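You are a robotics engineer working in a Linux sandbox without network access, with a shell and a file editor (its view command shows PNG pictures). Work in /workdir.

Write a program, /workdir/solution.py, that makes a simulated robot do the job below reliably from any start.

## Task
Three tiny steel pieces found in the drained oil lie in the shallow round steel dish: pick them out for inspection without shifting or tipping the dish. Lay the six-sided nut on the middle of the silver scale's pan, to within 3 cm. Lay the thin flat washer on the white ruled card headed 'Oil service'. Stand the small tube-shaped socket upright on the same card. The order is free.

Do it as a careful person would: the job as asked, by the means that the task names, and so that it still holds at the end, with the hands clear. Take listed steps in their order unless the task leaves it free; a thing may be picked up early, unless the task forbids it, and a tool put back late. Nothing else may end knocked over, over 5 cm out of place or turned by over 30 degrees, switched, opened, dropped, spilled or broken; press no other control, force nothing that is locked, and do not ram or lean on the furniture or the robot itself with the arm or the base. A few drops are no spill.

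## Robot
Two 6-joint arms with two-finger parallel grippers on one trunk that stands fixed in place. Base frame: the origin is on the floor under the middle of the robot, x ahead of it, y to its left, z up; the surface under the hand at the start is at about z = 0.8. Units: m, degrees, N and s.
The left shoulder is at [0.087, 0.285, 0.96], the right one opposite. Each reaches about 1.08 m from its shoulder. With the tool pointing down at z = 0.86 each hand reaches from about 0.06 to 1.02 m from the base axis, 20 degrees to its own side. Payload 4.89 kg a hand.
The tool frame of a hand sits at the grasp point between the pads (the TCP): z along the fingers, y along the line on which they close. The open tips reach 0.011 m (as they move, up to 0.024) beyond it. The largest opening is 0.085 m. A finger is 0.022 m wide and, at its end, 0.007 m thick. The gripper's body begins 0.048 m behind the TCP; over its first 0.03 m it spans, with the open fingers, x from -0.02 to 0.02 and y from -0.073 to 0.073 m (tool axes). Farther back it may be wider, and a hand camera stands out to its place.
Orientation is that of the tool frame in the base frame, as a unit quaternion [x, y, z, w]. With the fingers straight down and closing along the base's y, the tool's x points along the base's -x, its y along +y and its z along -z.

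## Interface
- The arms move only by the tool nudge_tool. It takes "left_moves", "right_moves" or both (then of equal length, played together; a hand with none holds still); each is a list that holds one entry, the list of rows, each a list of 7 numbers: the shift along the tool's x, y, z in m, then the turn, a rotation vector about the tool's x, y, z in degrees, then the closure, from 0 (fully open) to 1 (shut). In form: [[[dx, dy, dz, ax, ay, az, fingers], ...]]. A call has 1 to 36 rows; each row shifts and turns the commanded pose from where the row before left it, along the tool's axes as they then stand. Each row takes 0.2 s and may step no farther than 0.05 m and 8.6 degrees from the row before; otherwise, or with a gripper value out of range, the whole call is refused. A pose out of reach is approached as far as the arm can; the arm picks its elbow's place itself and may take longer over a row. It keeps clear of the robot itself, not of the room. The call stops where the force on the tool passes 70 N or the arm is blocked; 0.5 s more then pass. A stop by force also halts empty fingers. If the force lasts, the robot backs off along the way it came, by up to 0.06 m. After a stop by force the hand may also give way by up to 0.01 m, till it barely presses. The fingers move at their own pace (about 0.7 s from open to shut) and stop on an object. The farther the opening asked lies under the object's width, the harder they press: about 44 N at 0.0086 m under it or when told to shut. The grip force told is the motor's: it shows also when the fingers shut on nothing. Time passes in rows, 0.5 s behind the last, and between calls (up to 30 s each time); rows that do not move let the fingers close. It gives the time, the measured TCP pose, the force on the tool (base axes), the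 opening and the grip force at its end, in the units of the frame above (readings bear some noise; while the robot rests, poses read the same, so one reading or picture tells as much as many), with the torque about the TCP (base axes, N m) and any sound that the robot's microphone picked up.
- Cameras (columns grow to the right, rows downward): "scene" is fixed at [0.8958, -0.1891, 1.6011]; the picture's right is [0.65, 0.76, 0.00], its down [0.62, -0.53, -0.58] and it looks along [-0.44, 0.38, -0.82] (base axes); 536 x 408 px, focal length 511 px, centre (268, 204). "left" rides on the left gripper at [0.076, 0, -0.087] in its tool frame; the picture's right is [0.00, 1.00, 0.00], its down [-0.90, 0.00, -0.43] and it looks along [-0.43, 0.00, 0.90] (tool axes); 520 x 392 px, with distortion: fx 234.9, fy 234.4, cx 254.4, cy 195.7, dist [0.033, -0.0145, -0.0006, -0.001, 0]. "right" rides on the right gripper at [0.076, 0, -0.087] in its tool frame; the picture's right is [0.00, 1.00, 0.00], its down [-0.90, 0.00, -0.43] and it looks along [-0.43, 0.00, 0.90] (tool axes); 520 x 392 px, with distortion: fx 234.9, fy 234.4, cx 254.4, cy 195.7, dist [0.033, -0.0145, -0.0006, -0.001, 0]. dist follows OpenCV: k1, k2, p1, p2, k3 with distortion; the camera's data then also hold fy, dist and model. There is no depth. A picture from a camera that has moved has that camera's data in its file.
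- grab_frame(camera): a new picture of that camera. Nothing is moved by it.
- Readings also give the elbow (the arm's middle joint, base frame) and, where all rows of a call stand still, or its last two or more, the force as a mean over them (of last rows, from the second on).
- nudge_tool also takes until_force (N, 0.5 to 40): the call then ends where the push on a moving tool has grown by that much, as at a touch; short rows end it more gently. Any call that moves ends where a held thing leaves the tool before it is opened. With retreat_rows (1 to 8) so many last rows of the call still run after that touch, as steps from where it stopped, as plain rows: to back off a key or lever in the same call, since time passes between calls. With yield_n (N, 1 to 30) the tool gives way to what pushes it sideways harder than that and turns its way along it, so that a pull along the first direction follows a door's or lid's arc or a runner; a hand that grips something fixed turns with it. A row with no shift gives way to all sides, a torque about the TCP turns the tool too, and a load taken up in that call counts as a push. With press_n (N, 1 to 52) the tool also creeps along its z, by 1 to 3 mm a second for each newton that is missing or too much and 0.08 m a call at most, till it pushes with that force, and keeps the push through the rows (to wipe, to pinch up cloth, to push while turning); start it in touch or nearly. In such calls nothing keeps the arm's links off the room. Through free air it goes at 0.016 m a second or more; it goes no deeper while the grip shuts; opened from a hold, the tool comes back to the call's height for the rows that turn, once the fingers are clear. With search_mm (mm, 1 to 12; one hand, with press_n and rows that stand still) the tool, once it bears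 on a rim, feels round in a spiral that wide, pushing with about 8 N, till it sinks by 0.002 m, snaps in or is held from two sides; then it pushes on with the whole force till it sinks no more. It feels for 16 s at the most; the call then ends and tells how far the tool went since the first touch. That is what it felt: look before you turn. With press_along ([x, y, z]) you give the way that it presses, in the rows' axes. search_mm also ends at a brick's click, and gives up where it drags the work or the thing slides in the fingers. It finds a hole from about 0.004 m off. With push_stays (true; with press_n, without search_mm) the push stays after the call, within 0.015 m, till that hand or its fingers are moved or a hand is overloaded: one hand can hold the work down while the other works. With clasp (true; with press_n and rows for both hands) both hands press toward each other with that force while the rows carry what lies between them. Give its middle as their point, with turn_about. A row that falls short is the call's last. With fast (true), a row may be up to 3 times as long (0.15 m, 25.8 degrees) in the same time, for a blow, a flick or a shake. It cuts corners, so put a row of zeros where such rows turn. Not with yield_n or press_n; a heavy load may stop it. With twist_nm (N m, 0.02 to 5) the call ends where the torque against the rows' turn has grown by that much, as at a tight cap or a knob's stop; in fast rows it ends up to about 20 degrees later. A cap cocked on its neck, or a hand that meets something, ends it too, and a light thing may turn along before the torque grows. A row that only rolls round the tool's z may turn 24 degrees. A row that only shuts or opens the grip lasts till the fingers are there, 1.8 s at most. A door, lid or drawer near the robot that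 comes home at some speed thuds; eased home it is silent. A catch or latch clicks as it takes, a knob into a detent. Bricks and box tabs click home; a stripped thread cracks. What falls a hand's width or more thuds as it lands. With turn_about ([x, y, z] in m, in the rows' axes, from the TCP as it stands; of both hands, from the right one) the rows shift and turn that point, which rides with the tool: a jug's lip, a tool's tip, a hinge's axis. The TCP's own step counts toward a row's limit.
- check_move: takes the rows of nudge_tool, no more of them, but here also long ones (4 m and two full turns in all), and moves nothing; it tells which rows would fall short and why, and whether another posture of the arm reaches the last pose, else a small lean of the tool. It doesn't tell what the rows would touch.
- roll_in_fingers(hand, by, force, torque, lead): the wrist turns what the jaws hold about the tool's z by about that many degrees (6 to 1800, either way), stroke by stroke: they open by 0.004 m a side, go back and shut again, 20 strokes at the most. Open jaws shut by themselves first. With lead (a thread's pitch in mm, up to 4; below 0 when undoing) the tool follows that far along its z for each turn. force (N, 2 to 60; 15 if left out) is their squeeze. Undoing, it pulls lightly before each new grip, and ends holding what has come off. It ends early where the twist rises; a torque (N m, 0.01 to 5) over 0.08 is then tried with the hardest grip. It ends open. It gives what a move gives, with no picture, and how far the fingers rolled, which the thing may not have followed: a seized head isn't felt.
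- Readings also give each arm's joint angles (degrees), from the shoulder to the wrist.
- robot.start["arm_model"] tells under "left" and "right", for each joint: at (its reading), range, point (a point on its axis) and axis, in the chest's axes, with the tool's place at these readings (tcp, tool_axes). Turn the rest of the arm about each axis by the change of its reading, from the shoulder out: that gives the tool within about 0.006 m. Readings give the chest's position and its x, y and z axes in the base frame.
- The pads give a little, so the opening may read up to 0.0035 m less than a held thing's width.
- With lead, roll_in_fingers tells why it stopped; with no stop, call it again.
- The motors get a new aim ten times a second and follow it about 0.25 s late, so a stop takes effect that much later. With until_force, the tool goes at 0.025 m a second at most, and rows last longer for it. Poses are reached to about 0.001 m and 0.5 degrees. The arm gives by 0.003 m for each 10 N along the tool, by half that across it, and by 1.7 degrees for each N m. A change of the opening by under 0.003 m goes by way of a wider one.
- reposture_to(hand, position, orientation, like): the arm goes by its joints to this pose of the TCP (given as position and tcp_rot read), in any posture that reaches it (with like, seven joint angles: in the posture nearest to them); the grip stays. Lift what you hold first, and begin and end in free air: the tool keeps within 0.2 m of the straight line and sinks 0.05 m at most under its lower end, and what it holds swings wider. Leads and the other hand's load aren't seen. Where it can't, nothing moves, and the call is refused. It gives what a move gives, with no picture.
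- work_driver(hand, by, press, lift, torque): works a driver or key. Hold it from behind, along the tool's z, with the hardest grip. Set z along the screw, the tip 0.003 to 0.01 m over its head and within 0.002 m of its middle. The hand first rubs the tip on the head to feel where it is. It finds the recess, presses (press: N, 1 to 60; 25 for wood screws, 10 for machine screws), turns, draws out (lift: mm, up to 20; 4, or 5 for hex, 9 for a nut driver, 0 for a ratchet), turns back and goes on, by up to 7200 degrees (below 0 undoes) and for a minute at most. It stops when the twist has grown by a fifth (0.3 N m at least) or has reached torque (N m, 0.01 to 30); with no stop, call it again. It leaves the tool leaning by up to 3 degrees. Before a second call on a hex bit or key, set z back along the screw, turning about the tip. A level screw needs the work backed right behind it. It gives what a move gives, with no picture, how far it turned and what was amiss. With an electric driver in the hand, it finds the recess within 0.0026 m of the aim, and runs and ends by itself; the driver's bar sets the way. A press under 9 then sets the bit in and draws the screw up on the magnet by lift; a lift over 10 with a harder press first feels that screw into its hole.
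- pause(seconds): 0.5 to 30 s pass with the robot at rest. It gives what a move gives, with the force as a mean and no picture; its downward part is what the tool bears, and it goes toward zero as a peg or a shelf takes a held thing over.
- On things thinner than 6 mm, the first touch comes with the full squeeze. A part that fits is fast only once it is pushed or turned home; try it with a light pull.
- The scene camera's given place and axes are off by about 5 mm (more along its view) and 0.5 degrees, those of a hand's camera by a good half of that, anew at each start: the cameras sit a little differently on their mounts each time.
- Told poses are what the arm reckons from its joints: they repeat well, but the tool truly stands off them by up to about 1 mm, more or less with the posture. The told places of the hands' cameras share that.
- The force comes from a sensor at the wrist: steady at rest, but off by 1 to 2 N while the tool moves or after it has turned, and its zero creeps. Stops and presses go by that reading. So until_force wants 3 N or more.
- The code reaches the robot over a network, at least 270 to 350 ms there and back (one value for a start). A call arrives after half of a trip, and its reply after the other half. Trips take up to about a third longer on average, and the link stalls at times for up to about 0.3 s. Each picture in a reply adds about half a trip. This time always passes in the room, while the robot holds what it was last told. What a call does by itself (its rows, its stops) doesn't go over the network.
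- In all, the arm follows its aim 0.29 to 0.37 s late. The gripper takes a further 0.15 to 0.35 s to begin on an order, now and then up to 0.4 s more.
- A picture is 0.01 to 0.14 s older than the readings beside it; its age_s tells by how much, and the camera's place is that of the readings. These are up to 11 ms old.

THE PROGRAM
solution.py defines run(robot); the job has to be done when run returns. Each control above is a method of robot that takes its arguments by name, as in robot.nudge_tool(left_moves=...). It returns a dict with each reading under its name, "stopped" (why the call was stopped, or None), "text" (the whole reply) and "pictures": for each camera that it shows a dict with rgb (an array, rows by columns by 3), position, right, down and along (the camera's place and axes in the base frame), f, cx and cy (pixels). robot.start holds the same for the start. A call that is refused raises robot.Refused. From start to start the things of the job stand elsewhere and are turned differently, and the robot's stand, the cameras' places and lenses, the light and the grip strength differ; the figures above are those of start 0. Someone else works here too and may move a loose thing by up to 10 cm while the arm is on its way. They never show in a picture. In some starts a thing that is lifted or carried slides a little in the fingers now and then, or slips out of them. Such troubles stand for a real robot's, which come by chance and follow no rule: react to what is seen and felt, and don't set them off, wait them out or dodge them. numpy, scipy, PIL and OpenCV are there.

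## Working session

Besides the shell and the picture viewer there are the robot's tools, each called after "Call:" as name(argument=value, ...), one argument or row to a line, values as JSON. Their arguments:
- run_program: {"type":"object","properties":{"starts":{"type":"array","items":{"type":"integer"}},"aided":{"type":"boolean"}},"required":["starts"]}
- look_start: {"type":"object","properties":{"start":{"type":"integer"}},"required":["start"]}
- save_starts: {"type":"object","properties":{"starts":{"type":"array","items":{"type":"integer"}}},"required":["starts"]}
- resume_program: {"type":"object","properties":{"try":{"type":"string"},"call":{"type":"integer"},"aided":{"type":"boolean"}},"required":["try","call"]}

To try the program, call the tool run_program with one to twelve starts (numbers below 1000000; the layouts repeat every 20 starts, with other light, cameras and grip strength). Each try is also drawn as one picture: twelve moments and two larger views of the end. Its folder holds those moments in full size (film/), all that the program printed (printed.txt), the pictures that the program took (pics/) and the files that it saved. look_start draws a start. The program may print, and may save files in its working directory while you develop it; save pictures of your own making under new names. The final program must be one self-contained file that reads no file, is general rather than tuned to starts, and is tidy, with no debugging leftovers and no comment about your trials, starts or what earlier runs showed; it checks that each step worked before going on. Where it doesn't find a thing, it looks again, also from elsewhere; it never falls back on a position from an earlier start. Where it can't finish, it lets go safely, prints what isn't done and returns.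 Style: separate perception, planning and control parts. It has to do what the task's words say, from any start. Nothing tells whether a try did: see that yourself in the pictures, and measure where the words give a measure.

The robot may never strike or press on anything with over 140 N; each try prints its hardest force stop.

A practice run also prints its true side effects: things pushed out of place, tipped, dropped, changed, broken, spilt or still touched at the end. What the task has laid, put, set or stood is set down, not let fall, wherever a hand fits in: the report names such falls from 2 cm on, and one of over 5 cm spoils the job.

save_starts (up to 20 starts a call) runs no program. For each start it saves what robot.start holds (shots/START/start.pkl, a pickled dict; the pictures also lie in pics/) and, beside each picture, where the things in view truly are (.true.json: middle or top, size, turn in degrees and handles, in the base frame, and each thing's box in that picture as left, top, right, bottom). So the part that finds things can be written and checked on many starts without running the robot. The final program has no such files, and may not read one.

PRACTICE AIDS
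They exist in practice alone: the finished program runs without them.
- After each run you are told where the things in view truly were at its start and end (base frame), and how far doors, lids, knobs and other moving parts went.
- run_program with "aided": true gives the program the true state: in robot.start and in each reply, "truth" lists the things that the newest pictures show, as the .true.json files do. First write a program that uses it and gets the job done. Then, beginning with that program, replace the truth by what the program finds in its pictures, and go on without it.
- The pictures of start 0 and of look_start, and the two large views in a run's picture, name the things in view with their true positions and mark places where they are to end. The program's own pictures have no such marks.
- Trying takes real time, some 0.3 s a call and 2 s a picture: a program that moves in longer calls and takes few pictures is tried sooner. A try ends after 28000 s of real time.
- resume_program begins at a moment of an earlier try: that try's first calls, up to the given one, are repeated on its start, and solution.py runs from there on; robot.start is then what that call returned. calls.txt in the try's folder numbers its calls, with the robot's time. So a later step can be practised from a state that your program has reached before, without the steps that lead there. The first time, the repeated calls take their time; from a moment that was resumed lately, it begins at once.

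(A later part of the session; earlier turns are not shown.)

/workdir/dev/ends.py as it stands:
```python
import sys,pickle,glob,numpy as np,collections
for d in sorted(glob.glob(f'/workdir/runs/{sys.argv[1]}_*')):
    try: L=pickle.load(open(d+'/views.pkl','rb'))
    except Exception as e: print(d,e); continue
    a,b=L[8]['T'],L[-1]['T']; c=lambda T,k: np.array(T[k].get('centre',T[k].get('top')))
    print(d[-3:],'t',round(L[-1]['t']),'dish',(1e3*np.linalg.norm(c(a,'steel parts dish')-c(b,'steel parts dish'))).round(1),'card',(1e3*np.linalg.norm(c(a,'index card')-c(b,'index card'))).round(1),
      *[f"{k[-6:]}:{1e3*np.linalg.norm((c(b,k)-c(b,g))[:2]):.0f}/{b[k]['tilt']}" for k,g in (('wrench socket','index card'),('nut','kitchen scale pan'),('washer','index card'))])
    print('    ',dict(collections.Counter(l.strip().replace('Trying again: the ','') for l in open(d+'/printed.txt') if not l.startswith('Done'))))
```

Call:
run_program(
  starts=[21,22,24,25,27,28,13,14,15,16,17,0],
  aided=true,
)

```text
start 21: the program ran to its end; ended at 298 s after 130 calls; force stops 0; side effects: none; picture: runs/012_start21/film.png
truly, at the start (base frame, m): nut middle [0.57, 0.025, 0.818], turned -90.0 degrees; kitchen scale pan top [0.828, 0.2, 0.818], turned -90.0 degrees; washer middle [0.59, 0.075, 0.815], turned -90.0 degrees; index card middle [0.488, 0.366, 0.801], turned 164.0 degrees; wrench socket middle [0.54, 0.065, 0.828], turned -90.0 degrees; steel parts dish middle [0.57, 0.05, 0.821], turned -90.0 degrees; short tape strip middle [0.737, -0.26, 0.868], turned -93.0 degrees; taped engine oil bottle middle [0.795, -0.233, 0.835], turned -93.0 degrees; long tape strip middle [0.788, -0.252, 0.868], turned -93.0 degrees; kinked tape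 strip middle [0.812, -0.262, 0.867], turned -93.0 degrees; oil type note middle [0.711, -0.334, 0.8], its own corners [[0.689, -0.286, 0.8], [0.688, -0.382, 0.802], [0.733, -0.383, 0.8], [0.734, -0.287, 0.8]], 100% lying open; long funnel middle [0.784, -0.358, 0.824], turned 118.0 degrees; kitchen scale tare button middle [0.724, 0.145, 0.819], slid to -0.0 (shut 0.0, open 0.002); oil bottle cap middle [0.907, -0.224, 0.835], turned -93.0 degrees; measuring jug middle [0.81, 0.42, 0.872], turned 110.0 degrees
truly, at the end (base frame, m): nut middle [0.828, 0.2, 0.822], turned -120.0 degrees; kitchen scale pan top [0.828, 0.2, 0.818], turned -90.0 degrees; washer middle [0.51, 0.36, 0.803], turned -137.0 degrees; index card middle [0.488, 0.366, 0.801], turned 164.0 degrees; wrench socket middle [0.467, 0.373, 0.816], turned 14.0 degrees; steel parts dish middle [0.57, 0.05, 0.821], turned -90.0 degrees; measuring jug middle [0.81, 0.42, 0.872], turned 110.0 degrees; kitchen scale tare button middle [0.724, 0.145, 0.819], slid to -0.0 (shut 0.0, open 0.002); kitchen scale middle [0.81, 0.2, 0.809], turned -90.0 degrees; oil type note middle [0.711, -0.334, 0.8], its own corners [[0.689, -0.286, 0.8], [0.688, -0.382, 0.802], [0.733, -0.383, 0.8], [0.734, -0.287, 0.8]], 100% lying open; short tape strip middle [0.737, -0.26, 0.868], turned -93.0 degrees
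truly, parts that move: kitchen scale tare button slides from 0 (shut) to 2 (open) mm: -0 at the start, -0 to -0 on the way, -0 at the end
Trying again: the socket slipped out of the fingers.
Trying again: the socket slipped out of the fingers.
Done: the socket on the card.
Done: the nut on the scale.
Done: the washer on the card.

start 22: the program ran to its end; ended at 230 s after 101 calls; force stops 0; side effects: none; picture: runs/012_start22/film.png
truly, at the start (base frame, m): nut middle [0.467, 0.025, 0.818], turned -90.0 degrees; kitchen scale pan top [0.725, 0.2, 0.818], turned -90.0 degrees; washer middle [0.487, 0.075, 0.815], turned -90.0 degrees; index card middle [0.45, 0.256, 0.801], turned -15.0 degrees; wrench socket middle [0.437, 0.065, 0.828], turned -90.0 degrees; steel parts dish middle [0.467, 0.05, 0.821], turned -90.0 degrees; short tape strip middle [0.737, -0.26, 0.868], turned -93.0 degrees; long tape strip middle [0.788, -0.252, 0.868], turned -93.0 degrees; taped engine oil bottle middle [0.795, -0.233, 0.835], turned -93.0 degrees; kinked tape strip middle [0.812, -0.262, 0.867], turned -93.0 degrees; measuring jug middle [0.707, 0.42, 0.872], turned 110.0 degrees; oil type note middle [0.711, -0.334, 0.8], its own corners [[0.689, -0.286, 0.8], [0.688, -0.382, 0.802], [0.733, -0.383, 0.8], [0.734, -0.287, 0.8]], 100% lying open; kitchen scale tare button middle [0.621, 0.145, 0.819], slid to -0.0 (shut 0.0, open 0.002); long funnel middle [0.784, -0.358, 0.824], turned 118.0 degrees; kitchen scale middle [0.707, 0.2, 0.809], turned -90.0 degrees; oil bottle cap middle [0.907, -0.224, 0.835], turned -93.0 degrees
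truly, at the end (base frame, m): washer middle [0.472, 0.25, 0.803], turned -131.0 degrees; index card middle [0.45, 0.256, 0.801], turned -15.0 degrees; wrench socket middle [0.43, 0.261, 0.816], turned -79.0 degrees; steel parts dish middle [0.467, 0.05, 0.821], turned -90.0 degrees; kitchen scale tare button middle [0.621, 0.145, 0.819], slid to -0.0 (shut 0.0, open 0.002); kitchen scale middle [0.707, 0.2, 0.809], turned -90.0 degrees; oil type note middle [0.711, -0.334, 0.8], its own corners [[0.689, -0.286, 0.8], [0.688, -0.382, 0.802], [0.733, -0.383, 0.8], [0.734, -0.287, 0.8]], 100% lying open; short tape strip middle [0.737, -0.26, 0.868], turned -93.0 degrees
truly, parts that move: kitchen scale tare button slides from 0 (shut) to 2 (open) mm: -0 at the start, -0 to -0 on the way, -0 at the end
Done: the socket on the card.
Done: the nut on the scale.
Done: the washer on the card.

start 24: the program ran to its end; ended at 355 s after 154 calls; force stops 0; side effects: none; picture: runs/012_start24/film.png
truly, at the start (base frame, m): nut middle [0.558, 0.025, 0.818], turned -90.0 degrees; kitchen scale pan top [0.816, 0.2, 0.818], turned -90.0 degrees; washer middle [0.578, 0.075, 0.815], turned -90.0 degrees; index card middle [0.513, 0.354, 0.801], turned 122.0 degrees; wrench socket middle [0.528, 0.065, 0.828], turned -90.0 degrees; steel parts dish middle [0.558, 0.05, 0.821], turned -90.0 degrees; short tape strip middle [0.687, -0.26, 0.868], turned -93.0 degrees; long tape strip middle [0.738, -0.252, 0.868], turned -93.0 degrees; taped engine oil bottle middle [0.745, -0.233, 0.835], turned -93.0 degrees; kitchen scale tare button middle [0.712, 0.145, 0.819], slid to -0.0 (shut 0.0, open 0.002); oil type note middle [0.661,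 -0.334, 0.8], its own corners [[0.639, -0.286, 0.8], [0.638, -0.382, 0.802], [0.683, -0.383, 0.8], [0.684, -0.287, 0.8]], 100% lying open; measuring jug middle [0.798, 0.42, 0.872], turned 110.0 degrees; oil bottle cap middle [0.857, -0.224, 0.835], turned -93.0 degrees; long funnel middle [0.734, -0.358, 0.824], turned 118.0 degrees
truly, at the end (base frame, m): nut middle [0.817, 0.201, 0.822], turned 0.0 degrees; kitchen scale pan top [0.816, 0.2, 0.818], turned -90.0 degrees; washer middle [0.525, 0.336, 0.803], turned 133.0 degrees; index card middle [0.513, 0.354, 0.801], turned 122.0 degrees; wrench socket middle [0.502, 0.373, 0.816], turned -55.0 degrees; steel parts dish middle [0.558, 0.05, 0.821], turned -90.0 degrees; measuring jug middle [0.798, 0.42, 0.872], turned 110.0 degrees; kitchen scale tare button middle [0.712, 0.145, 0.819], slid to -0.0 (shut 0.0, open 0.002); kitchen scale middle [0.798, 0.2, 0.809], turned -90.0 degrees; oil type note middle [0.661, -0.334, 0.8], its own corners [[0.639, -0.286, 0.8], [0.638, -0.382, 0.802], [0.683, -0.383, 0.8], [0.684, -0.287, 0.8]], 100% lying open; long tape strip middle [0.738, -0.252, 0.868], turned -93.0 degrees
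truly, parts that move: kitchen scale tare button slides from 0 (shut) to 2 (open) mm: -0 at the start, -0 to -0 on the way, -0 at the end
Trying again: the washer slipped out of the fingers.
Trying again: the washer slipped out of the fingers.
Trying again: the fingers did not get hold of the washer.
Trying again: the fingers did not get hold of the washer.
Done: the socket on the card.
Done: the nut on the scale.
Done: the washer on the card.

start 25: the program ran to its end; ended at 221 s after 95 calls; force stops 0; side effects: none; picture: runs/012_start25/film.png
truly, at the start (base frame, m): nut middle [0.431, 0.025, 0.818], turned -90.0 degrees; kitchen scale pan top [0.689, 0.2, 0.818], turned -90.0 degrees; washer middle [0.451, 0.075, 0.815], turned -90.0 degrees; index card middle [0.447, 0.216, 0.801], turned -13.0 degrees; wrench socket middle [0.401, 0.065, 0.828], turned -90.0 degrees; steel parts dish middle [0.431, 0.05, 0.821], turned -90.0 degrees; short tape strip middle [0.737, -0.26, 0.868], turned -93.0 degrees; measuring jug middle [0.671, 0.42, 0.872], turned 110.0 degrees; long tape strip middle [0.788, -0.252, 0.868], turned -93.0 degrees; taped engine oil bottle middle [0.795, -0.233, 0.835], turned -93.0 degrees; kinked tape strip middle [0.812, -0.262, 0.867], turned -93.0 degrees; oil type note middle [0.711, -0.334, 0.8], its own corners [[0.689, -0.286, 0.8], [0.688, -0.382, 0.802], [0.733, -0.383, 0.8], [0.734, -0.287, 0.8]], 100% lying open; kitchen scale tare button middle [0.585, 0.145, 0.819], slid to -0.0 (shut 0.0, open 0.002); kitchen scale middle [0.671, 0.2, 0.809], turned -90.0 degrees; long funnel middle [0.784, -0.358, 0.824], turned 118.0 degrees; oil bottle cap middle [0.907, -0.224, 0.835], turned -93.0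 degrees
truly, at the end (base frame, m): nut middle [0.689, 0.199, 0.822], turned 0.0 degrees; kitchen scale pan top [0.689, 0.2, 0.818], turned -90.0 degrees; washer middle [0.469, 0.211, 0.803], turned -131.0 degrees; index card middle [0.447, 0.216, 0.801], turned -13.0 degrees; wrench socket middle [0.425, 0.221, 0.816], turned -55.0 degrees; steel parts dish middle [0.431, 0.05, 0.821], turned -90.0 degrees; kitchen scale tare button middle [0.585, 0.145, 0.819], slid to -0.0 (shut 0.0, open 0.002); kitchen scale middle [0.671, 0.2, 0.809], turned -90.0 degrees; measuring jug middle [0.671, 0.42, 0.872], turned 110.0 degrees; oil type note middle [0.711, -0.334, 0.8], its own corners [[0.689, -0.286, 0.8], [0.688, -0.382, 0.802], [0.733, -0.383, 0.8], [0.734, -0.287, 0.8]], 100% lying open; short tape strip middle [0.737, -0.26, 0.868], turned -93.0 degrees
truly, parts that move: kitchen scale tare button slides from 0 (shut) to 2 (open) mm: -0 at the start, -0 to -0 on the way, -0 at the end
Done: the socket on the card.
Done: the nut on the scale.
Done: the washer on the card.

start 27: the program ran to its end; ended at 216 s after 95 calls; force stops 0; side effects: none; picture: runs/012_start27/film.png
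truly, at the start (base frame, m): nut middle [0.495, 0.075, 0.818], turned -90.0 degrees; kitchen scale pan top [0.753, 0.25, 0.818], turned -90.0 degrees; washer middle [0.515, 0.125, 0.815], turned -90.0 degrees; index card middle [0.459, 0.343, 0.801], turned 169.0 degrees; wrench socket middle [0.465, 0.115, 0.828], turned -90.0 degrees; steel parts dish middle [0.495, 0.1, 0.821], turned -90.0 degrees; short tape strip middle [0.737, -0.21, 0.868], turned -93.0 degrees; measuring jug middle [0.735, 0.47, 0.872], turned 110.0 degrees; kitchen scale tare button middle [0.649, 0.195, 0.819], slid to -0.0 (shut 0.0, open 0.002); taped engine oil bottle middle [0.795, -0.183, 0.835], turned -93.0 degrees; long tape strip middle [0.788, -0.202, 0.868], turned -93.0 degrees; kinked tape strip middle [0.812, -0.212, 0.867], turned -93.0 degrees; oil type note middle [0.711, -0.284, 0.8], its own corners [[0.689, -0.236, 0.8], [0.688, -0.332, 0.802], [0.733, -0.333, 0.8], [0.734, -0.237, 0.8]], 100% lying open; kitchen scale middle [0.735, 0.25, 0.809], turned -90.0 degrees; long funnel middle [0.784, -0.308, 0.824], turned 118.0 degrees; oil bottle cap middle [0.907, -0.174, 0.835], turned -93.0 degrees
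truly, at the end (base frame, m): nut middle [0.751, 0.25, 0.822], turned 0.0 degrees; kitchen scale pan top [0.753, 0.25, 0.818], turned -90.0 degrees; washer middle [0.48, 0.339, 0.803], turned -133.0 degrees; index card middle [0.459, 0.343, 0.801], turned 169.0 degrees; wrench socket middle [0.438, 0.347, 0.816], turned -80.0 degrees; steel parts dish middle [0.495, 0.1, 0.821], turned -90.0 degrees; kitchen scale tare button middle [0.649, 0.195, 0.819], slid to -0.0 (shut 0.0, open 0.002); measuring jug middle [0.735, 0.47, 0.872], turned 110.0 degrees; kitchen scale middle [0.735, 0.25, 0.809], turned -90.0 degrees; oil type note middle [0.711, -0.284, 0.8], its own corners [[0.689, -0.236, 0.8], [0.688, -0.332, 0.802], [0.733, -0.333, 0.8], [0.734, -0.237, 0.8]], 100% lying open
truly, parts that move: kitchen scale tare button slides from 0 (shut) to 2 (open) mm: -0 at the start, -0 to -0 on the way, -0 at the end
Done: the socket on the card.
Done: the nut on the scale.
Done: the washer on the card.

start 28: the program ran to its end; ended at 224 s after 96 calls; force stops 0; side effects: none; picture: runs/012_start28/film.png
truly, at the start (base frame, m): nut middle [0.53, -0.084, 0.818], turned -90.0 degrees; kitchen scale pan top [0.788, 0.091, 0.818], turned -90.0 degrees; washer middle [0.55, -0.034, 0.815], turned -90.0 degrees; index card middle [0.545, 0.134, 0.801], turned 105.0 degrees; wrench socket middle [0.5, -0.044, 0.828], turned -90.0 degrees; steel parts dish middle [0.53, -0.059, 0.821], turned -90.0 degrees; short tape strip middle [0.737, -0.26, 0.868], turned -93.0 degrees; long tape strip middle [0.788, -0.252, 0.868], turned -93.0 degrees; measuring jug middle [0.77, 0.311, 0.872], turned 110.0 degrees; taped engine oil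 bottle middle [0.795, -0.233, 0.835], turned -93.0 degrees; kinked tape strip middle [0.812, -0.262, 0.867], turned -93.0 degrees; kitchen scale tare button middle [0.684, 0.036, 0.819], slid to -0.0 (shut 0.0, open 0.002); oil type note middle [0.711, -0.334, 0.8], its own corners [[0.689, -0.286, 0.8], [0.688, -0.382, 0.802], [0.733, -0.383, 0.8], [0.734, -0.287, 0.8]], 100% lying open; kitchen scale middle [0.77, 0.091, 0.809], turned -90.0 degrees; long funnel middle [0.784, -0.358, 0.824], turned 118.0 degrees
truly, at the end (base frame, m): nut middle [0.789, 0.092, 0.822], turned -120.0 degrees; kitchen scale pan top [0.788, 0.091, 0.818], turned -90.0 degrees; washer middle [0.551, 0.112, 0.803], turned -162.0 degrees; index card middle [0.545, 0.134, 0.801], turned 105.0 degrees; wrench socket middle [0.539, 0.156, 0.816], turned -80.0 degrees; steel parts dish middle [0.53, -0.059, 0.821], turned -90.0 degrees; kitchen scale tare button middle [0.684, 0.036, 0.819], slid to -0.0 (shut 0.0, open 0.002); kitchen scale middle [0.77, 0.091, 0.809], turned -90.0 degrees; measuring jug middle [0.77, 0.311, 0.872], turned 110.0 degrees; oil type note middle [0.711, -0.334, 0.8], its own corners [[0.689, -0.286, 0.8], [0.688, -0.382, 0.802], [0.733, -0.383, 0.8], [0.734, -0.287, 0.8]], 100% lying open; short tape strip middle [0.737, -0.26, 0.868], turned -93.0 degrees; taped engine oil bottle middle [0.795, -0.233, 0.835], turned -93.0 degrees; long tape strip middle [0.788, -0.252, 0.868], turned -93.0 degrees
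truly, parts that move: kitchen scale tare button slides from 0 (shut) to 2 (open) mm: -0 at the start, -0 to -0 on the way, -0 at the end
Done: the socket on the card.
Done: the nut on the scale.
Done: the washer on the card.

start 13: the program ran to its end; ended at 221 s after 95 calls; force stops 0; side effects: none; picture: runs/012_start13/film.png
truly, at the start (base frame, m): nut middle [0.53, 0.054, 0.818], turned -90.0 degrees; kitchen scale pan top [0.788, 0.229, 0.818], turned -90.0 degrees; washer middle [0.55, 0.104, 0.815], turned -90.0 degrees; index card middle [0.503, 0.252, 0.801], turned -59.0 degrees; wrench socket middle [0.5, 0.094, 0.828], turned -90.0 degrees; steel parts dish middle [0.53, 0.079, 0.821], turned -90.0 degrees; short tape strip middle [0.737, -0.26, 0.868], turned -93.0 degrees; kitchen scale tare button middle [0.684, 0.174, 0.819], slid to -0.0 (shut 0.0, open 0.002); long tape strip middle [0.788, -0.252, 0.868], turned -93.0 degrees; taped engine oil bottle middle [0.795, -0.233, 0.835], turned -93.0 degrees; measuring jug middle [0.77, 0.449, 0.872], turned 110.0 degrees; kinked tape strip middle [0.812, -0.262, 0.867], turned -93.0 degrees; kitchen scale middle [0.77, 0.229, 0.809], turned -90.0 degrees; oil type note middle [0.711, -0.334, 0.8], its own corners [[0.689, -0.286, 0.8], [0.688, -0.382, 0.802], [0.733, -0.383, 0.8], [0.734, -0.287, 0.8]], 100% lying open
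truly, at the end (base frame, m): nut middle [0.789, 0.229, 0.822], turned 0.0 degrees; kitchen scale pan top [0.788, 0.229, 0.818], turned -90.0 degrees; washer middle [0.514, 0.233, 0.803], turned -150.0 degrees; index card middle [0.503, 0.252, 0.801], turned -59.0 degrees; wrench socket middle [0.491, 0.271, 0.816], turned -80.0 degrees; steel parts dish middle [0.53, 0.079, 0.821], turned -90.0 degrees; kitchen scale tare button middle [0.684, 0.174, 0.819], slid to -0.0 (shut 0.0, open 0.002); kitchen scale middle [0.77, 0.229, 0.809], turned -90.0 degrees; measuring jug middle [0.77, 0.449, 0.872], turned 110.0 degrees; oil type note middle [0.711, -0.334, 0.8], its own corners [[0.689, -0.286, 0.8], [0.688, -0.382, 0.802], [0.733, -0.383, 0.8], [0.734, -0.287, 0.8]], 100% lying open; short tape strip middle [0.737, -0.26, 0.868], turned -93.0 degrees
truly, parts that move: kitchen scale tare button slides from 0 (shut) to 2 (open) mm: -0 at the start, -0 to -0 on the way, -0 at the end
Done: the socket on the card.
Done: the nut on the scale.
Done: the washer on the card.

start 14: the program ran to its end; ended at 227 s after 95 calls; force stops 0; side effects: none; picture: runs/012_start14/film.png
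truly, at the start (base frame, m): nut middle [0.53, 0.017, 0.818], turned -90.0 degrees; kitchen scale pan top [0.788, 0.192, 0.818], turned -90.0 degrees; washer middle [0.55, 0.067, 0.815], turned -90.0 degrees; index card middle [0.568, 0.276, 0.801], turned 75.0 degrees; wrench socket middle [0.5, 0.057, 0.828], turned -90.0 degrees; steel parts dish middle [0.53, 0.042, 0.821], turned -90.0 degrees; measuring jug middle [0.77, 0.413, 0.872], turned 110.0 degrees; short tape strip middle [0.737, -0.21, 0.868], turned -93.0 degrees; long tape strip middle [0.788, -0.202, 0.868], turned -93.0 degrees; taped engine oil bottle middle [0.795, -0.183, 0.835], turned -93.0 degrees; kinked tape strip middle [0.812, -0.212, 0.867], turned -93.0 degrees; kitchen scale tare button middle [0.684, 0.137, 0.819], slid to -0.0 (shut 0.0, open 0.002); kitchen scale middle [0.77, 0.192, 0.809], turned -90.0 degrees; oil type note middle [0.711, -0.284, 0.8], its own corners [[0.689, -0.236, 0.8], [0.688, -0.332, 0.802], [0.733, -0.333, 0.8], [0.734, -0.237, 0.8]], 100% lying open; long funnel middle [0.784, -0.308, 0.824], turned 118.0 degrees; oil bottle cap middle [0.907, -0.174, 0.835], turned -93.0 degrees
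truly, at the end (base frame, m): nut middle [0.789, 0.191, 0.822], turned -180.0 degrees; kitchen scale pan top [0.788, 0.192, 0.818], turned -90.0 degrees; washer middle [0.563, 0.254, 0.803], turned -101.0 degrees; index card middle [0.568, 0.276, 0.801], turned 75.0 degrees; wrench socket middle [0.573, 0.297, 0.816], turned -80.0 degrees; steel parts dish middle [0.53, 0.042, 0.821], turned -90.0 degrees; kitchen scale tare button middle [0.684, 0.137, 0.819], slid to -0.0 (shut 0.0, open 0.002); kitchen scale middle [0.77, 0.192, 0.809], turned -90.0 degrees; measuring jug middle [0.77, 0.413, 0.872], turned 110.0 degrees; oil type note middle [0.711, -0.284, 0.8], its own corners [[0.689, -0.236, 0.8], [0.688, -0.332, 0.802], [0.733, -0.333, 0.8], [0.734, -0.237, 0.8]], 100% lying open
truly, parts that move: kitchen scale tare button slides from 0 (shut) to 2 (open) mm: -0 at the start, -0 to -0 on the way, -0 at the end
Done: the socket on the card.
Done: the nut on the scale.
Done: the washer on the card.

start 15: the program ran to its end; ended at 219 s after 96 calls; force stops 0; side effects: none; picture: runs/012_start15/film.png
truly, at the start (base frame, m): nut middle [0.55, 0.075, 0.818], turned -90.0 degrees; kitchen scale pan top [0.808, 0.25, 0.818], turned -90.0 degrees; washer middle [0.57, 0.125, 0.815], turned -90.0 degrees; index card middle [0.387, 0.365, 0.801], turned 170.0 degrees; wrench socket middle [0.52, 0.115, 0.828], turned -90.0 degrees; steel parts dish middle [0.55, 0.1, 0.821], turned -90.0 degrees; short tape strip middle [0.687, -0.21, 0.868], turned -93.0 degrees; long tape strip middle [0.738, -0.202, 0.868], turned -93.0 degrees; taped engine oil bottle middle [0.745, -0.183, 0.835], turned -93.0 degrees; kinked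 tape strip middle [0.762, -0.212, 0.867], turned -93.0 degrees; oil type note middle [0.661, -0.284, 0.8], its own corners [[0.639, -0.236, 0.8], [0.638, -0.332, 0.802], [0.683, -0.333, 0.8], [0.684, -0.237, 0.8]], 100% lying open; long funnel middle [0.734, -0.308, 0.824], turned 118.0 degrees; oil bottle cap middle [0.857, -0.174, 0.835], turned -93.0 degrees; kitchen scale tare button middle [0.704, 0.195, 0.819], slid to -0.0 (shut 0.0, open 0.002); measuring jug middle [0.79, 0.47, 0.872], turned 110.0 degrees
truly, at the end (base frame, m): nut middle [0.809, 0.251, 0.822], turned -60.0 degrees; kitchen scale pan top [0.808, 0.25, 0.818], turned -90.0 degrees; washer middle [0.409, 0.361, 0.803], turned -139.0 degrees; index card middle [0.387, 0.365, 0.801], turned 170.0 degrees; wrench socket middle [0.365, 0.369, 0.816], turned -55.0 degrees; steel parts dish middle [0.55, 0.1, 0.821], turned -90.0 degrees; kitchen scale tare button middle [0.704, 0.195, 0.819], slid to -0.0 (shut 0.0, open 0.002); oil type note middle [0.661, -0.284, 0.8], its own corners [[0.639, -0.236, 0.8], [0.638, -0.332, 0.802], [0.683, -0.333, 0.8], [0.684, -0.237, 0.8]], 100% lying open; measuring jug middle [0.79, 0.47, 0.872], turned 110.0 degrees; kitchen scale middle [0.79, 0.25, 0.809], turned -90.0 degrees
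truly, parts that move: kitchen scale tare button slides from 0 (shut) to 2 (open) mm: -0 at the start, -0 to -0 on the way, -0 at the end
Done: the socket on the card.
Done: the nut on the scale.
Done: the washer on the card.

start 16: the program ran to its end; ended at 583 s after 293 calls; force stops 0; side effects: none; picture: runs/012_start16/film.png
truly, at the start (base frame, m): nut middle [0.625, 0.075, 0.818], turned -90.0 degrees; kitchen scale pan top [0.883, 0.25, 0.818], turned -90.0 degrees; washer middle [0.645, 0.125, 0.815], turned -90.0 degrees; index card middle [0.558, 0.374, 0.801], turned 45.0 degrees; wrench socket middle [0.595, 0.115, 0.828], turned -90.0 degrees; steel parts dish middle [0.625, 0.1, 0.821], turned -90.0 degrees; short tape strip middle [0.787, -0.21, 0.868], turned -93.0 degrees; long tape strip middle [0.838, -0.202, 0.868], turned -93.0 degrees; taped engine oil bottle middle [0.845, -0.183, 0.835], turned -93.0 degrees; kinked tape strip middle [0.862, -0.212, 0.867], turned -93.0 degrees; oil type note middle [0.761, -0.284, 0.8], its own corners [[0.739, -0.236, 0.8], [0.738, -0.332, 0.802], [0.783, -0.333, 0.8], [0.784, -0.237, 0.8]], 100% lying open; long funnel middle [0.834, -0.308, 0.824], turned 118.0 degrees; oil bottle cap middle [0.957, -0.174, 0.835], turned -93.0 degrees; kitchen scale tare button middle [0.779, 0.195, 0.819], slid to -0.0 (shut 0.0, open 0.002)
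truly, at the end (base frame, m): nut middle [0.884, 0.25, 0.822], turned -60.0 degrees; kitchen scale pan top [0.883, 0.25, 0.818], turned -90.0 degrees; washer middle [0.562, 0.32, 0.803], turned -125.0 degrees; index card middle [0.559, 0.374, 0.801], turned 45.0 degrees; wrench socket middle [0.574, 0.39, 0.816], turned -54.0 degrees; steel parts dish middle [0.625, 0.1, 0.821], turned -90.0 degrees; measuring jug middle [0.865, 0.47, 0.872], turned 110.0 degrees; kitchen scale tare button middle [0.779, 0.195, 0.819], slid to -0.0 (shut 0.0, open 0.002); kitchen scale middle [0.865, 0.25, 0.809], turned -90.0 degrees
truly, parts that move: kitchen scale tare button slides from 0 (shut) to 2 (open) mm: -0 at the start, -0 to -0 on the way, -0 at the end
Trying again: the socket slipped out of the fingers.
Trying again: the nut slipped out of the fingers.
Trying again: the washer slipped out of the fingers.
Trying again: the fingers met something beside the washer.
Trying again: the fingers met something beside the washer.
Trying again: the fingers met something beside the washer.
Trying again: the fingers met something beside the washer.
Trying again: the fingers met something beside the washer.
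Trying again: the fingers met something beside the washer.
Trying again: the fingers met something beside the washer.
Trying again: the fingers met something beside the washer.
Done: the socket on the card.
Done: the nut on the scale.
Not done: the washer on the card.

start 17: the program ran to its end; ended at 228 s after 95 calls; force stops 0; side effects: none; picture: runs/012_start17/film.png
truly, at the start (base frame, m): nut middle [0.53, -0.009, 0.818], turned -90.0 degrees; kitchen scale pan top [0.788, 0.166, 0.818], turned -90.0 degrees; washer middle [0.55, 0.041, 0.815], turned -90.0 degrees; index card middle [0.55, 0.283, 0.801], turned 158.0 degrees; wrench socket middle [0.5, 0.031, 0.828], turned -90.0 degrees; steel parts dish middle [0.53, 0.016, 0.821], turned -90.0 degrees; short tape strip middle [0.737, -0.26, 0.868], turned -93.0 degrees; taped engine oil bottle middle [0.795, -0.233, 0.835], turned -93.0 degrees; long tape strip middle [0.788, -0.252, 0.868], turned -93.0 degrees; kinked tape strip middle [0.812, -0.262, 0.867], turned -93.0 degrees; oil type note middle [0.711, -0.334, 0.8], its own corners [[0.689, -0.286, 0.8], [0.688, -0.382, 0.802], [0.733, -0.383, 0.8], [0.734, -0.287, 0.8]], 100% lying open; kitchen scale tare button middle [0.684, 0.111, 0.819], slid to -0.0 (shut 0.0, open 0.002); measuring jug middle [0.77, 0.386, 0.872], turned 110.0 degrees; long funnel middle [0.784, -0.358, 0.824], turned 118.0 degrees; kitchen scale middle [0.77, 0.166, 0.809], turned -90.0 degrees; oil bottle cap middle [0.907, -0.224, 0.835], turned -93.0 degrees
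truly, at the end (base frame, m): nut middle [0.789, 0.166, 0.822], turned 0.0 degrees; kitchen scale pan top [0.788, 0.166, 0.818], turned -90.0 degrees; washer middle [0.571, 0.276, 0.803], turned -130.0 degrees; index card middle [0.55, 0.283, 0.801], turned 158.0 degrees; wrench socket middle [0.53, 0.292, 0.816], turned -80.0 degrees; steel parts dish middle [0.53, 0.016, 0.821], turned -90.0 degrees; measuring jug middle [0.77, 0.386, 0.872], turned 110.0 degrees; kitchen scale tare button middle [0.684, 0.111, 0.819], slid to -0.0 (shut 0.0, open 0.002); kitchen scale middle [0.77, 0.166, 0.809], turned -90.0 degrees; oil type note middle [0.711, -0.334, 0.8], its own corners [[0.689, -0.286, 0.8], [0.688, -0.382, 0.802], [0.733, -0.383, 0.8], [0.734, -0.287, 0.8]], 100% lying open; short tape strip middle [0.737, -0.26, 0.868], turned -93.0 degrees
truly, parts that move: kitchen scale tare button slides from 0 (shut) to 2 (open) mm: -0 at the start, -0 to -0 on the way, -0 at the end
Done: the socket on the card.
Done: the nut on the scale.
Done: the washer on the card.

start 0: the program ran to its end; ended at 215 s after 96 calls; force stops 0; side effects: none; picture: runs/012_start0/film.png
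truly, at the start (base frame, m): nut middle [0.511, 0.025, 0.818], turned -90.0 degrees; kitchen scale pan top [0.769, 0.2, 0.818], turned -90.0 degrees; washer middle [0.531, 0.075, 0.815], turned -90.0 degrees; index card middle [0.528, 0.28, 0.801], turned -14.0 degrees; wrench socket middle [0.481, 0.065, 0.828], turned -90.0 degrees; steel parts dish middle [0.511, 0.05, 0.821], turned -90.0 degrees; short tape strip middle [0.687, -0.26, 0.868], turned -93.0 degrees; long tape strip middle [0.738, -0.252, 0.868], turned -93.0 degrees; taped engine oil bottle middle [0.745, -0.233, 0.835], turned -93.0 degrees; kinked tape strip middle [0.762, -0.262, 0.867], turned -93.0 degrees; oil type note middle [0.661, -0.334, 0.8], its own corners [[0.639, -0.286, 0.8], [0.638, -0.382, 0.802], [0.683, -0.383, 0.8], [0.684, -0.287, 0.8]], 100% lying open; measuring jug middle [0.751, 0.42, 0.872], turned 110.0 degrees; long funnel middle [0.734, -0.358, 0.824], turned 118.0 degrees; kitchen scale tare button middle [0.665, 0.145, 0.819], slid to -0.0 (shut 0.0, open 0.002); oil bottle cap middle [0.857, -0.224, 0.835], turned -93.0 degrees; kitchen scale middle [0.751, 0.2, 0.809], turned -90.0 degrees
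truly, at the end (base frame, m): nut middle [0.769, 0.199, 0.822], turned -120.0 degrees; kitchen scale pan top [0.769, 0.2, 0.818], turned -90.0 degrees; washer middle [0.549, 0.275, 0.803], turned -139.0 degrees; index card middle [0.528, 0.28, 0.801], turned -14.0 degrees; wrench socket middle [0.508, 0.286, 0.816], turned -55.0 degrees; steel parts dish middle [0.511, 0.05, 0.821], turned -90.0 degrees; kitchen scale tare button middle [0.665, 0.145, 0.819], slid to -0.0 (shut 0.0, open 0.002); kitchen scale middle [0.751, 0.2, 0.809], turned -90.0 degrees; measuring jug middle [0.751, 0.42, 0.872], turned 110.0 degrees; oil type note middle [0.661, -0.334, 0.8], its own corners [[0.639, -0.286, 0.8], [0.638, -0.382, 0.802], [0.683, -0.383, 0.8], [0.684, -0.287, 0.8]], 100% lying open; long tape strip middle [0.738, -0.252, 0.868], turned -93.0 degrees
truly, parts that move: kitchen scale tare button slides from 0 (shut) to 2 (open) mm: -0 at the start, -0 to -0 on the way, -0 at the end
Done: the socket on the card.
Done: the nut on the scale.
Done: the washer on the card.
```

```bash
cd /workdir && python dev/ends.py 012 | head -40; grep -n 'washer slipped' runs/012_start16/log.txt; awk '/the washer slipped/{f=1} f' runs/012_start16/log.txt | head -60 | cut -c1-260
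```

```text
rt0 t 209 dish 0.0 card 0.0 socket:21/0 nut:1/0 washer:22/0
     {}
t13 t 215 dish 0.0 card 0.0 socket:22/0 nut:1/0 washer:22/0
     {}
t14 t 220 dish 0.0 card 0.0 socket:22/0 nut:1/0 washer:23/0
     {}
t15 t 213 dish 0.0 card 0.0 socket:22/0 nut:1/0 washer:22/0
     {}
t16 t 577 dish 0.0 card 1.0 socket:22/0 nut:1/0 washer:54/9
     {'socket slipped out of the fingers.': 1, 'nut slipped out of the fingers.': 1, 'washer slipped out of the fingers.': 1, 'fingers met something beside the washer.': 8, 'Not done: the washer on the card.': 1}
t17 t 222 dish 0.0 card 0.0 socket:22/0 nut:1/0 washer:22/0
     {}
t21 t 292 dish 0.0 card 0.0 socket:22/0 nut:0/0 washer:23/0
     {'socket slipped out of the fingers.': 2}
t22 t 224 dish 0.0 card 0.0 socket:21/0 nut:1/0 washer:23/0
     {}
t24 t 349 dish 0.0 card 0.0 socket:22/0 nut:1/0 washer:22/0
     {'washer slipped out of the fingers.': 2, 'fingers did not get hold of the washer.': 2}
t25 t 214 dish 0.0 card 0.0 socket:23/0 nut:1/0 washer:23/0
     {}
t27 t 210 dish 0.0 card 0.0 socket:21/0 nut:2/0 washer:21/0
     {}
t28 t 218 dish 0.0 card 0.0 socket:23/0 nut:1/0 washer:23/0
     {}
140: 279.6 deliver !! the washer slipped out of the fingers
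 279.6 deliver !! the washer slipped out of the fingers
 279.6       mv 4 [0.5581, 0.3247, 0.8772] [0.0, -1.1, 1.1] 0.0192 0.0 
 281.3       mv 6 [0.5947, 0.2615, 1.0301] [0.1, -1.5, 1.6] 0.0851 0.0 
 283.4       mv 7 [0.475, 0.1715, 0.8777] [-0.2, 0.0, 0.8] 0.0851 0.0 
 286.2       mv 10 [0.4651, 0.143, 0.8778] [0.6, -2.3, 2.8] 0.0851 0.1 
 289.5       mv 10 [0.454, 0.1135, 0.8782] [0.8, -3.9, 4.8] 0.0851 0.0 
 292.8 best_arrangement -> 
 292.8 survey [0.444 0.15 ] -20.0 1.0 -> .
 292.8       mv 4 [0.5099, 0.1131, 0.8776] [0.8, -4.4, 5.0] 0.0851 0.0 
 295.1       mv 10 [0.521, 0.1424, 0.8782] [0.4, -2.8, 3.0] 0.0851 0.0 
 298.5       mv 10 [0.5309, 0.1717, 0.8788] [-0.1, -0.7, 0.5] 0.0851 0.1 
 301.9 best_arrangement -> 
 301.9 survey [0.5  0.15] -20.0 1.0 -> .
 301.9       mv 7 [0.5856, 0.1523, 0.8773] [0.0, -1.4, 2.0] 0.0851 0.1 
 304.8       mv 10 [0.5617, 0.1346, 0.8783] [0.9, -3.3, 3.7] 0.0851 0.1 
 308.1       mv 10 [0.5358, 0.1158, 0.8782] [1.2, -4.8, 6.0] 0.0851 0.0 
 311.4 best_arrangement -> 
 311.4 survey [0.548 0.152] -20.0 1.0 -> .
 311.4       mv 7 [0.5948, 0.2254, 0.878] [0.7, -4.1, 5.1] 0.0851 0.1 
 314.3       mv 10 [0.6072, 0.2535, 0.8781] [0.1, -2.2, 2.6] 0.0851 0.1 
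 317.6       mv 10 [0.6168, 0.2839, 0.8783] [-0.2, -0.3, 0.1] 0.0851 0.1 
 320.9 best_arrangement -> 
 320.9 survey [0.5858 0.2617 0.8556] -20.0 1.0 -> .
 320.9       mv 8 [0.6337, 0.0993, 1.0306] [0.5, -1.5, 2.0] 0.0851 0.0 
 324.0 locate_fixture dish -> <dish [0.6257 0.0996 0.841 ] y0 s0.79 err[ 0.7 -0.4 20. ] tilt0>
 324.0       mv 6 [0.6208, 0.1536, 0.8772] [0.4, -2.5, 3.0] 0.0851 0.1 
 326.6       mv 10 [0.5892, 0.1465, 0.8782] [0.9, -4.1, 4.9] 0.0851 0.1 
 329.9       mv 10 [0.5589, 0.142, 0.878] [1.6, -5.5, 6.7] 0.0851 0.0 
 333.2 best_arrangement -> 
 333.2 survey [0.5857 0.1689 0.841 ] -20.0 1.0 -> .
 333.2       mv 10 [0.5508, 0.3208, 0.8784] [0.4, -4.3, 4.7] 0.0851 0.0 
 336.7       mv 10 [0.5609, 0.3488, 0.8776] [0.1, -2.7, 2.7] 0.0851 0.0 
 340.0       mv 10 [0.5718, 0.3791, 0.8781] [-0.6, -0.3, 0.0] 0.0851 0.1 
 343.3 best_arrangement -> <socket [0.5728 0.391  0.816 ] y0 s0.40 err[-0.2  1.   0. ] tilt0> <washer [0.5619 0.3202 0.8012] y0 s0.56 err[-0.1  0.2 -1.8] tilt9>
 343.3 survey [0.5401 0.357  0.802 ] -20.0 1.0 -> .
 343.3       mv 3 [0.5923, 0.3417, 0.8781] [-0.6, 0.0, 0.8] 0.0851 0.1 
 346.4       mv 10 [0.5835, 0.3125, 0.878] [0.2, -1.8, 2.5] 0.0851 0.1 
 349.7       mv 10 [0.5712, 0.2839, 0.8778] [0.8, -3.5, 4.6] 0.0851 0.1 
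 353.0 best_arrangement -> <washer [0.5619 0.3202 0.8012] y0 s0.58 err[-0.1  0.2 -1.8] tilt9>
 353.0 survey [0.5619 0.3202 0.8012] -20.0 1.0 -> .
 353.0 plan_grasp -> C(P([0.5619 0.3202 0.8231],0,0),span0.0240,play0.011,turn0.0,off0.000,r0.230)
 353.0       mv 13 [0.5618, 0.3207, 0.8593] [0.2, -1.7, 2.2] 0.0348 0.0 
 357.9       mv 3 [0.5619, 0.3206, 0.8593] [0.3, -0.3, -0.3] 0.0348 0.1 
 359.3 glimpse <washer [0.5621 0.3202 0.8012] y0 s0.57 err[ 0.1  0.2 -1.8] tilt9>
 359.3       mv 11 [0.5622, 0.3196, 0.8327] [-0.2, 0.2, 0.1] 0.0348 0.0 
 362.9 glimpse <washer [0.5621 0.3205 0.8012] y0 s0.60 err[ 0.1  0.5 -1.8] tilt9>
 362.9       mv 15 [0.5624, 0.3198, 0.8252] [-0.4, 0.4, 0.7] 0.0348 0.1 stopped in row 9 (left hand): the force on the tool changed 
 365.9       mv 9 [0.5624, 0.3198, 0.8253] [0.1, 0.0, 0.4] 0.0348 0.1 stopped in row 3 (left hand): the force on the tool changed 
 367.4 pick !! the fingers met something beside the washer
 367.4       mv 8 [0.5625, 0.3196, 0.8781] [0.1, -0.1, -0.9] 0.0348 0.0 
 369.9       mv 7 [0.5929, 0.2988, 0.8781] [0.4, -1.0, 0.9] 0.0847 0.1 
 372.1       mv 10 [0.5825, 0.3278, 0.8782] [0.1, 0.4, -1.4] 0.0847 0.0 
 375.4       mv 10 [0.5729, 0.357, 0.8781] [-0.3, 2.0, -3.6] 0.0847 0.1 
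 378.8 best_arrangement -> <washer [0.5619 0.3202 0.8012] y0 s0.56 err[-0.1  0.2 -1.8] tilt9>
 378.8 survey [0.5619 0.3202 0.8012] 20.0 1.0 -> .
 378.8 plan_grasp -> C(P([0.5619 0.3202 0.8231],-30,0),span0.0240,play0.011,turn0.0,off0.000,r0.230)
 378.8       mv 17 [0.5612, 0.3205, 0.8582] [0.9, -1.1, 1.1] 0.0348 0.0 
 384.4       mv 3 [0.5619, 0.3201, 0.8593] [-0.5, 0.3, -0.2] 0.0348 0.0 
 385.9 glimpse <washer [0.5626 0.32   0.8012] y0 s0.48 err[ 0.6  0.  -1.8] tilt9>
 385.9       mv 11 [0.5625, 0.3197, 0.833] [0.1, -0.3, 0.4] 0.0348 0.1 
```

```bash
cd /workdir && grep -n -B12 'deliver !! the washer slipped' runs/012_start16/log.txt | cut -c1-220; echo; awk '/the washer slipped/{f=1} f' runs/012_start24/log.txt | grep -v 'survey' | head -90 | cut -c1-220
```

```text
128- 256.8 survey [0.6257 0.0996 0.841 ] 0.0 1.0 -> .
129- 256.8 plan_grasp -> C(P([0.645  0.1256 0.8371],50,0),span0.0240,play0.011,turn0.0,off0.000,r0.032)
130- 256.8       mv 16 [0.6457, 0.1262, 0.8722] [-0.3, 1.2, -2.5] 0.0352 0.1 
131- 262.1       mv 3 [0.6444, 0.125, 0.873] [-0.2, 0.5, -0.1] 0.0352 0.0 
132- 263.6 glimpse <washer [0.6448 0.1256 0.8152] y0 s0.56 err[-0.2  0.6  0.3] tilt0>
133- 263.6       mv 11 [0.6447, 0.1258, 0.8467] [0.0, -0.4, 0.3] 0.0352 0.0 
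134- 267.1 glimpse <washer [0.6448 0.1256 0.8152] y0 s0.63 err[-0.2  0.6  0.3] tilt0>
135- 267.1       mv 15 [0.6446, 0.1255, 0.837] [-0.1, 0.7, 0.6] 0.0355 0.2 stopped in row 12 (left hand): the force on the tool changed
136- 270.7       mv 19 [0.6456, 0.1261, 0.838] [-0.5, 0.4, -0.3] 0.0236 6.6 stopped in row 14 (left hand): the held thing left the tool;
137- 275.8 pick -> None
138- 275.8 plan_release -> C(P([0.543  0.3591 0.826 ],0,0),span0.0240,play0.011,turn0.0,off0.001,r0.273)
139- 275.8       mv 17 [0.5577, 0.3253, 0.8639] [0.5, -0.6, 1.6] 0.0173 0.0 stopped in row 15 (left hand): the held thing left the tool; [ 0.0043 -0.0053 -0.0609] 9
140: 279.6 deliver !! the washer slipped out of the fingers

 163.9 deliver !! the washer slipped out of the fingers
 163.9       mv 4 [0.5793, 0.0747, 0.8789] [0.0, -0.6, -0.1] 0.0192 0.0 
 165.7       mv 3 [0.5867, 0.0739, 0.8778] [0.7, -0.2, 0.0] 0.0848 0.1 
 167.9       mv 10 [0.5781, 0.0431, 0.8775] [3.6, -0.2, -1.4] 0.0848 0.0 
 171.4       mv 10 [0.5668, 0.0154, 0.878] [5.9, -1.6, -4.4] 0.0848 0.1 
 174.9 best_arrangement -> <washer [0.5762 0.0774 0.8152] y0 s0.58 err[ 0.2 -0.6  0.3] tilt0>
 174.9 plan_grasp -> C(P([0.5762 0.0774 0.8371],50,0),span0.0240,play0.011,turn0.0,off0.000,r0.032)
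 174.9       mv 19 [0.5766, 0.077, 0.8736] [-0.5, -0.1, 1.4] 0.0352 0.1 
 181.1       mv 3 [0.576, 0.078, 0.8729] [0.3, -0.2, -0.4] 0.0352 0.1 
 182.7 glimpse <washer [0.5764 0.0784 0.8152] y0 s0.58 err[0.4 0.4 0.3] tilt0>
 182.7       mv 11 [0.5763, 0.0772, 0.8469] [0.5, -0.7, 1.2] 0.0352 0.0 
 186.4 glimpse <washer [0.5767 0.0784 0.8152] y0 s0.63 err[0.7 0.4 0.3] tilt0>
 186.4       mv 15 [0.5767, 0.077, 0.8378] [0.1, 1.0, 0.4] 0.0352 0.1 stopped in row 11 (left hand): the force on the tool changed
 190.1       mv 19 [0.5764, 0.0769, 0.8387] [-0.7, 1.1, 1.2] 0.0237 18.6 
 197.5 pick -> None
 197.5 plan_release -> C(P([0.5248 0.3348 0.8267],-20,0),span0.0240,play0.011,turn0.0,off0.000,r0.285)
 197.5       mv 18 [0.5687, 0.1179, 0.8843] [0.8, -0.2, -1.2] 0.0179 0.1 stopped in row 7 (left hand): the held thing left the tool;  [ 0.0063 -0.0229 -0.0693] 0
 199.8 deliver !! the washer slipped out of the fingers
 199.8       mv 7 [0.5667, 0.0882, 0.8785] [-1.6, 1.7, 0.4] 0.0848 0.2 
 202.2       mv 10 [0.5778, 0.0594, 0.8773] [1.4, 0.7, -2.1] 0.0848 0.0 
 205.8       mv 10 [0.5872, 0.0307, 0.8787] [4.4, -1.0, -3.7] 0.0848 0.1 
 209.4 best_arrangement -> <washer [0.5752 0.0944 0.8152] y0 s0.57 err[ 0.2 -0.6  0.3] tilt0>
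 209.4 plan_grasp -> C(P([0.5731 0.0888 0.8371],70,0),span0.0240,play0.011,turn0.0,off0.006,r0.047)
 209.4       mv 16 [0.5737, 0.0881, 0.873] [-1.3, 0.6, -0.4] 0.0349 0.0 
 215.0       mv 3 [0.5729, 0.0888, 0.873] [0.5, 0.2, 0.2] 0.0349 0.1 
 216.6 glimpse <washer [0.5747 0.0946 0.8152] y0 s0.63 err[-0.3 -0.4  0.3] tilt0>
 216.6       mv 11 [0.5729, 0.0885, 0.8466] [-1.4, 0.4, 0.7] 0.0349 0.1 
 220.4 glimpse <washer [0.5752 0.0954 0.8152] y0 s0.67 err[0.2 0.4 0.3] tilt0>
 220.4       mv 14 [0.5733, 0.0884, 0.8378] [1.4, -0.8, 0.3] 0.0349 0.5 stopped in row 11 (left hand): the force on the tool changed
 224.0       mv 19 [0.5729, 0.0885, 0.8416] [1.5, -0.7, 0.3] 0.0173 0.3 stopped in row 18 (left hand): the held thing left the tool;
 230.3       mv 8 [0.5727, 0.0886, 0.8415] [1.3, -0.3, -0.5] 0.0406 0.1 
 234.3 pick !! the fingers did not get hold of the washer
 234.3       mv 6 [0.5732, 0.0883, 0.8781] [1.1, -0.7, -0.1] 0.0349 0.0 
 236.5       mv 5 [0.5781, 0.0828, 0.878] [1.5, -0.3, -0.9] 0.0851 0.0 
 238.6       mv 10 [0.5792, 0.0514, 0.8782] [4.6, -1.2, -3.8] 0.0851 0.0 
 242.1       mv 10 [0.5791, 0.0204, 0.8781] [8.0, -2.1, -4.9] 0.0851 0.0 
 245.7 best_arrangement -> <washer [0.5744 0.0945 0.8152] y0 s0.58 err[ 0.4 -0.5  0.3] tilt0>
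 245.7 plan_grasp -> C(P([0.5723 0.0889 0.8371],-110,0),span0.0240,play0.011,turn0.0,off0.006,r0.046)
 245.7       mv 10 [0.5719, 0.0889, 0.8732] [9.9, -2.9, -7.0] 0.0352 0.1 
 249.9       mv 3 [0.5729, 0.0893, 0.8731] [0.2, -0.3, -0.3] 0.0352 0.1 
 251.5 glimpse <washer [0.5739 0.0935 0.8152] y0 s0.50 err[-0.1 -1.5  0.3] tilt0>
 251.5       mv 11 [0.5722, 0.0888, 0.8465] [0.8, 0.4, 1.3] 0.0352 0.1 
 255.3 glimpse <washer [0.5737 0.0935 0.8152] y0 s0.69 err[-0.3 -1.5  0.3] tilt0>
 255.3       mv 14 [0.5727, 0.0883, 0.8377] [0.1, -0.7, 0.8] 0.0352 0.1 stopped in row 10 (left hand): the force on the tool changed
 258.8   MOVED washer [0.574, 0.095, 0.815] [0.581, 0.093, 0.815] 0
 258.8       mv 19 [0.5719, 0.0885, 0.8418] [-0.4, -0.6, 1.1] 0.0189 0.2 stopped in row 19 (left hand): the held thing left the tool;
 265.9       mv 8 [0.5726, 0.0884, 0.8419] [-0.1, -0.7, 0.2] 0.0352 0.1 
 268.5 pick !! the fingers did not get hold of the washer
 268.5       mv 6 [0.5723, 0.0883, 0.877] [-0.8, -0.9, -0.6] 0.0352 0.1 
 270.7       mv 7 [0.5669, 0.0149, 0.8776] [-1.6, 0.4, 0.5] 0.0851 0.0 
 273.1       mv 10 [0.5774, 0.0445, 0.8789] [-4.4, 0.1, 2.0] 0.0851 0.1 
 276.6       mv 10 [0.5886, 0.0738, 0.8783] [-7.9, 0.9, 4.8] 0.0851 0.0 
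 280.1 best_arrangement -> <washer [0.5812 0.092  0.8152] y0 s0.61 err[ 0.2 -1.   0.3] tilt0>
 280.1 plan_grasp -> C(P([0.5782 0.0868 0.8371],60,0),span0.0240,play0.011,turn0.0,off0.006,r0.047)
 280.1       mv 6 [0.5775, 0.0869, 0.873] [-8.4, 1.2, 5.9] 0.0349 0.1 
 283.7       mv 3 [0.5779, 0.0859, 0.8728] [0.0, 0.1, 0.0] 0.0349 0.1 
 285.3 glimpse <washer [0.581  0.0925 0.8152] y0 s0.63 err[ 0.  -0.5  0.3] tilt0>
 285.3       mv 11 [0.5788, 0.087, 0.847] [-0.4, 0.2, 0.7] 0.0349 0.0 
 289.1 glimpse <washer [0.5814 0.0927 0.8152] y0 s0.64 err[ 0.4 -0.3  0.3] tilt0>
 289.1       mv 15 [0.5787, 0.0871, 0.8382] [-0.3, -0.2, 0.2] 0.0349 0.0 stopped in row 11 (left hand): the force on the tool changed
 292.7       mv 19 [0.5788, 0.0871, 0.8387] [-0.7, 0.9, 0.0] 0.023 6.3 stopped in row 15 (left hand): the held thing left the tool;
 297.9 pick -> None
 297.9 plan_release -> C(P([0.5203 0.3374 0.8267],-30,0),span0.0240,play0.011,turn0.0,off0.005,r0.285)
 297.9       mv 17 [0.5205, 0.3374, 0.8669] [4.6, -1.9, -3.7] 0.023 14.9  [ 0.0045 -0.0014 -0.0229] 1
 302.4       mv 16 [0.5208, 0.3371, 0.8332] [0.4, 0.7, -0.4] 0.023 15.4  [ 0.0052 -0.0021 -0.0232] 0
 307.2       mv 14 [0.5201, 0.3375, 0.8269] [0.2, -1.2, 1.3] 0.023 15.1 stopped in row 8 (left hand): the force on the tool changed  [ 0.0049 -0.0015 -0.0229] 0
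 309.8 lower P([0.5203 0.3374 0.8267],-30,0) -> True
 309.8       mv 13 [0.5201, 0.3375, 0.827] [0.2, -1.2, 0.6] 0.0352 0.2 
 314.9       mv 7 [0.5202, 0.3376, 0.8667] [-0.3, 0.2, 0.3] 0.0352 0.0 
 317.3 glimpse <washer [0.5252 0.3345 0.8032] y0 s0.65 err[ 0.2 -1.5  0.2] tilt0>
 317.3 deliver -> None
 317.3       mv 4 [0.5197, 0.3372, 0.8783] [0.1, -0.2, 0.2] 0.0352 0.1 
 319.6       mv 10 [0.8086, 0.2002, 1.0298] [-1.9, -0.2, 2.2] 0.0851 0.0 
 322.6 locate_fixture scale -> <scale [0.7989 0.1987 0.818 ] y0 s0.89 err[ 0.9 -1.3  9. ] tilt0>
 322.6       mv 10 [0.8386, 0.2299, 0.8783] [-4.9, 1.2, 3.6] 0.0851 0.0 
 326.2       mv 10 [0.839, 0.1994, 0.8783] [-2.2, 1.1, 1.6] 0.0851 0.2 
 329.9       mv 10 [0.839, 0.167, 0.8783] [1.6, -0.6, -0.4] 0.0851 0.0 
 333.4 best_arrangement -> <nut [0.8177 0.1994 0.822 ] y2 s0.33 err[ 0.7 -1.6  0. ] tilt0>
 333.4       mv 11 [0.5216, 0.3534, 1.0296] [-1.4, 0.1, 2.2] 0.0851 0.0 
 337.9 locate_fixture card -> <card [0.5133 0.3533 0.802 ] y122 s1.03 err[ 0.3 -0.7  1. ] tilt0>
 337.9       mv 10 [0.5345, 0.3843, 0.8787] [-4.5, 0.5, 4.3] 0.0851 0.1 
 341.6       mv 10 [0.5362, 0.3525, 0.8775] [-1.1, 0.6, 1.2] 0.0851 0.0 
 345.2       mv 10 [0.5344, 0.3231, 0.8787] [0.9, -0.2, -0.1] 0.0851 0.1 
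 348.8 best_arrangement -> <socket [0.502  0.3718 0.816 ] y0 s0.40 err[ 0.  -1.2  0. ] tilt0> <washer [0.5251 0.3348 0.8032] y0 s0.59 err[ 0.1 -1.2  0.2] tilt0>
 348.8       mv 18 [0.5338, 0.3228, 1.0301] [0.8, 0.1, -1.0] 0.0851 0.0 
 355.1 cpu 13.281988076000001
```

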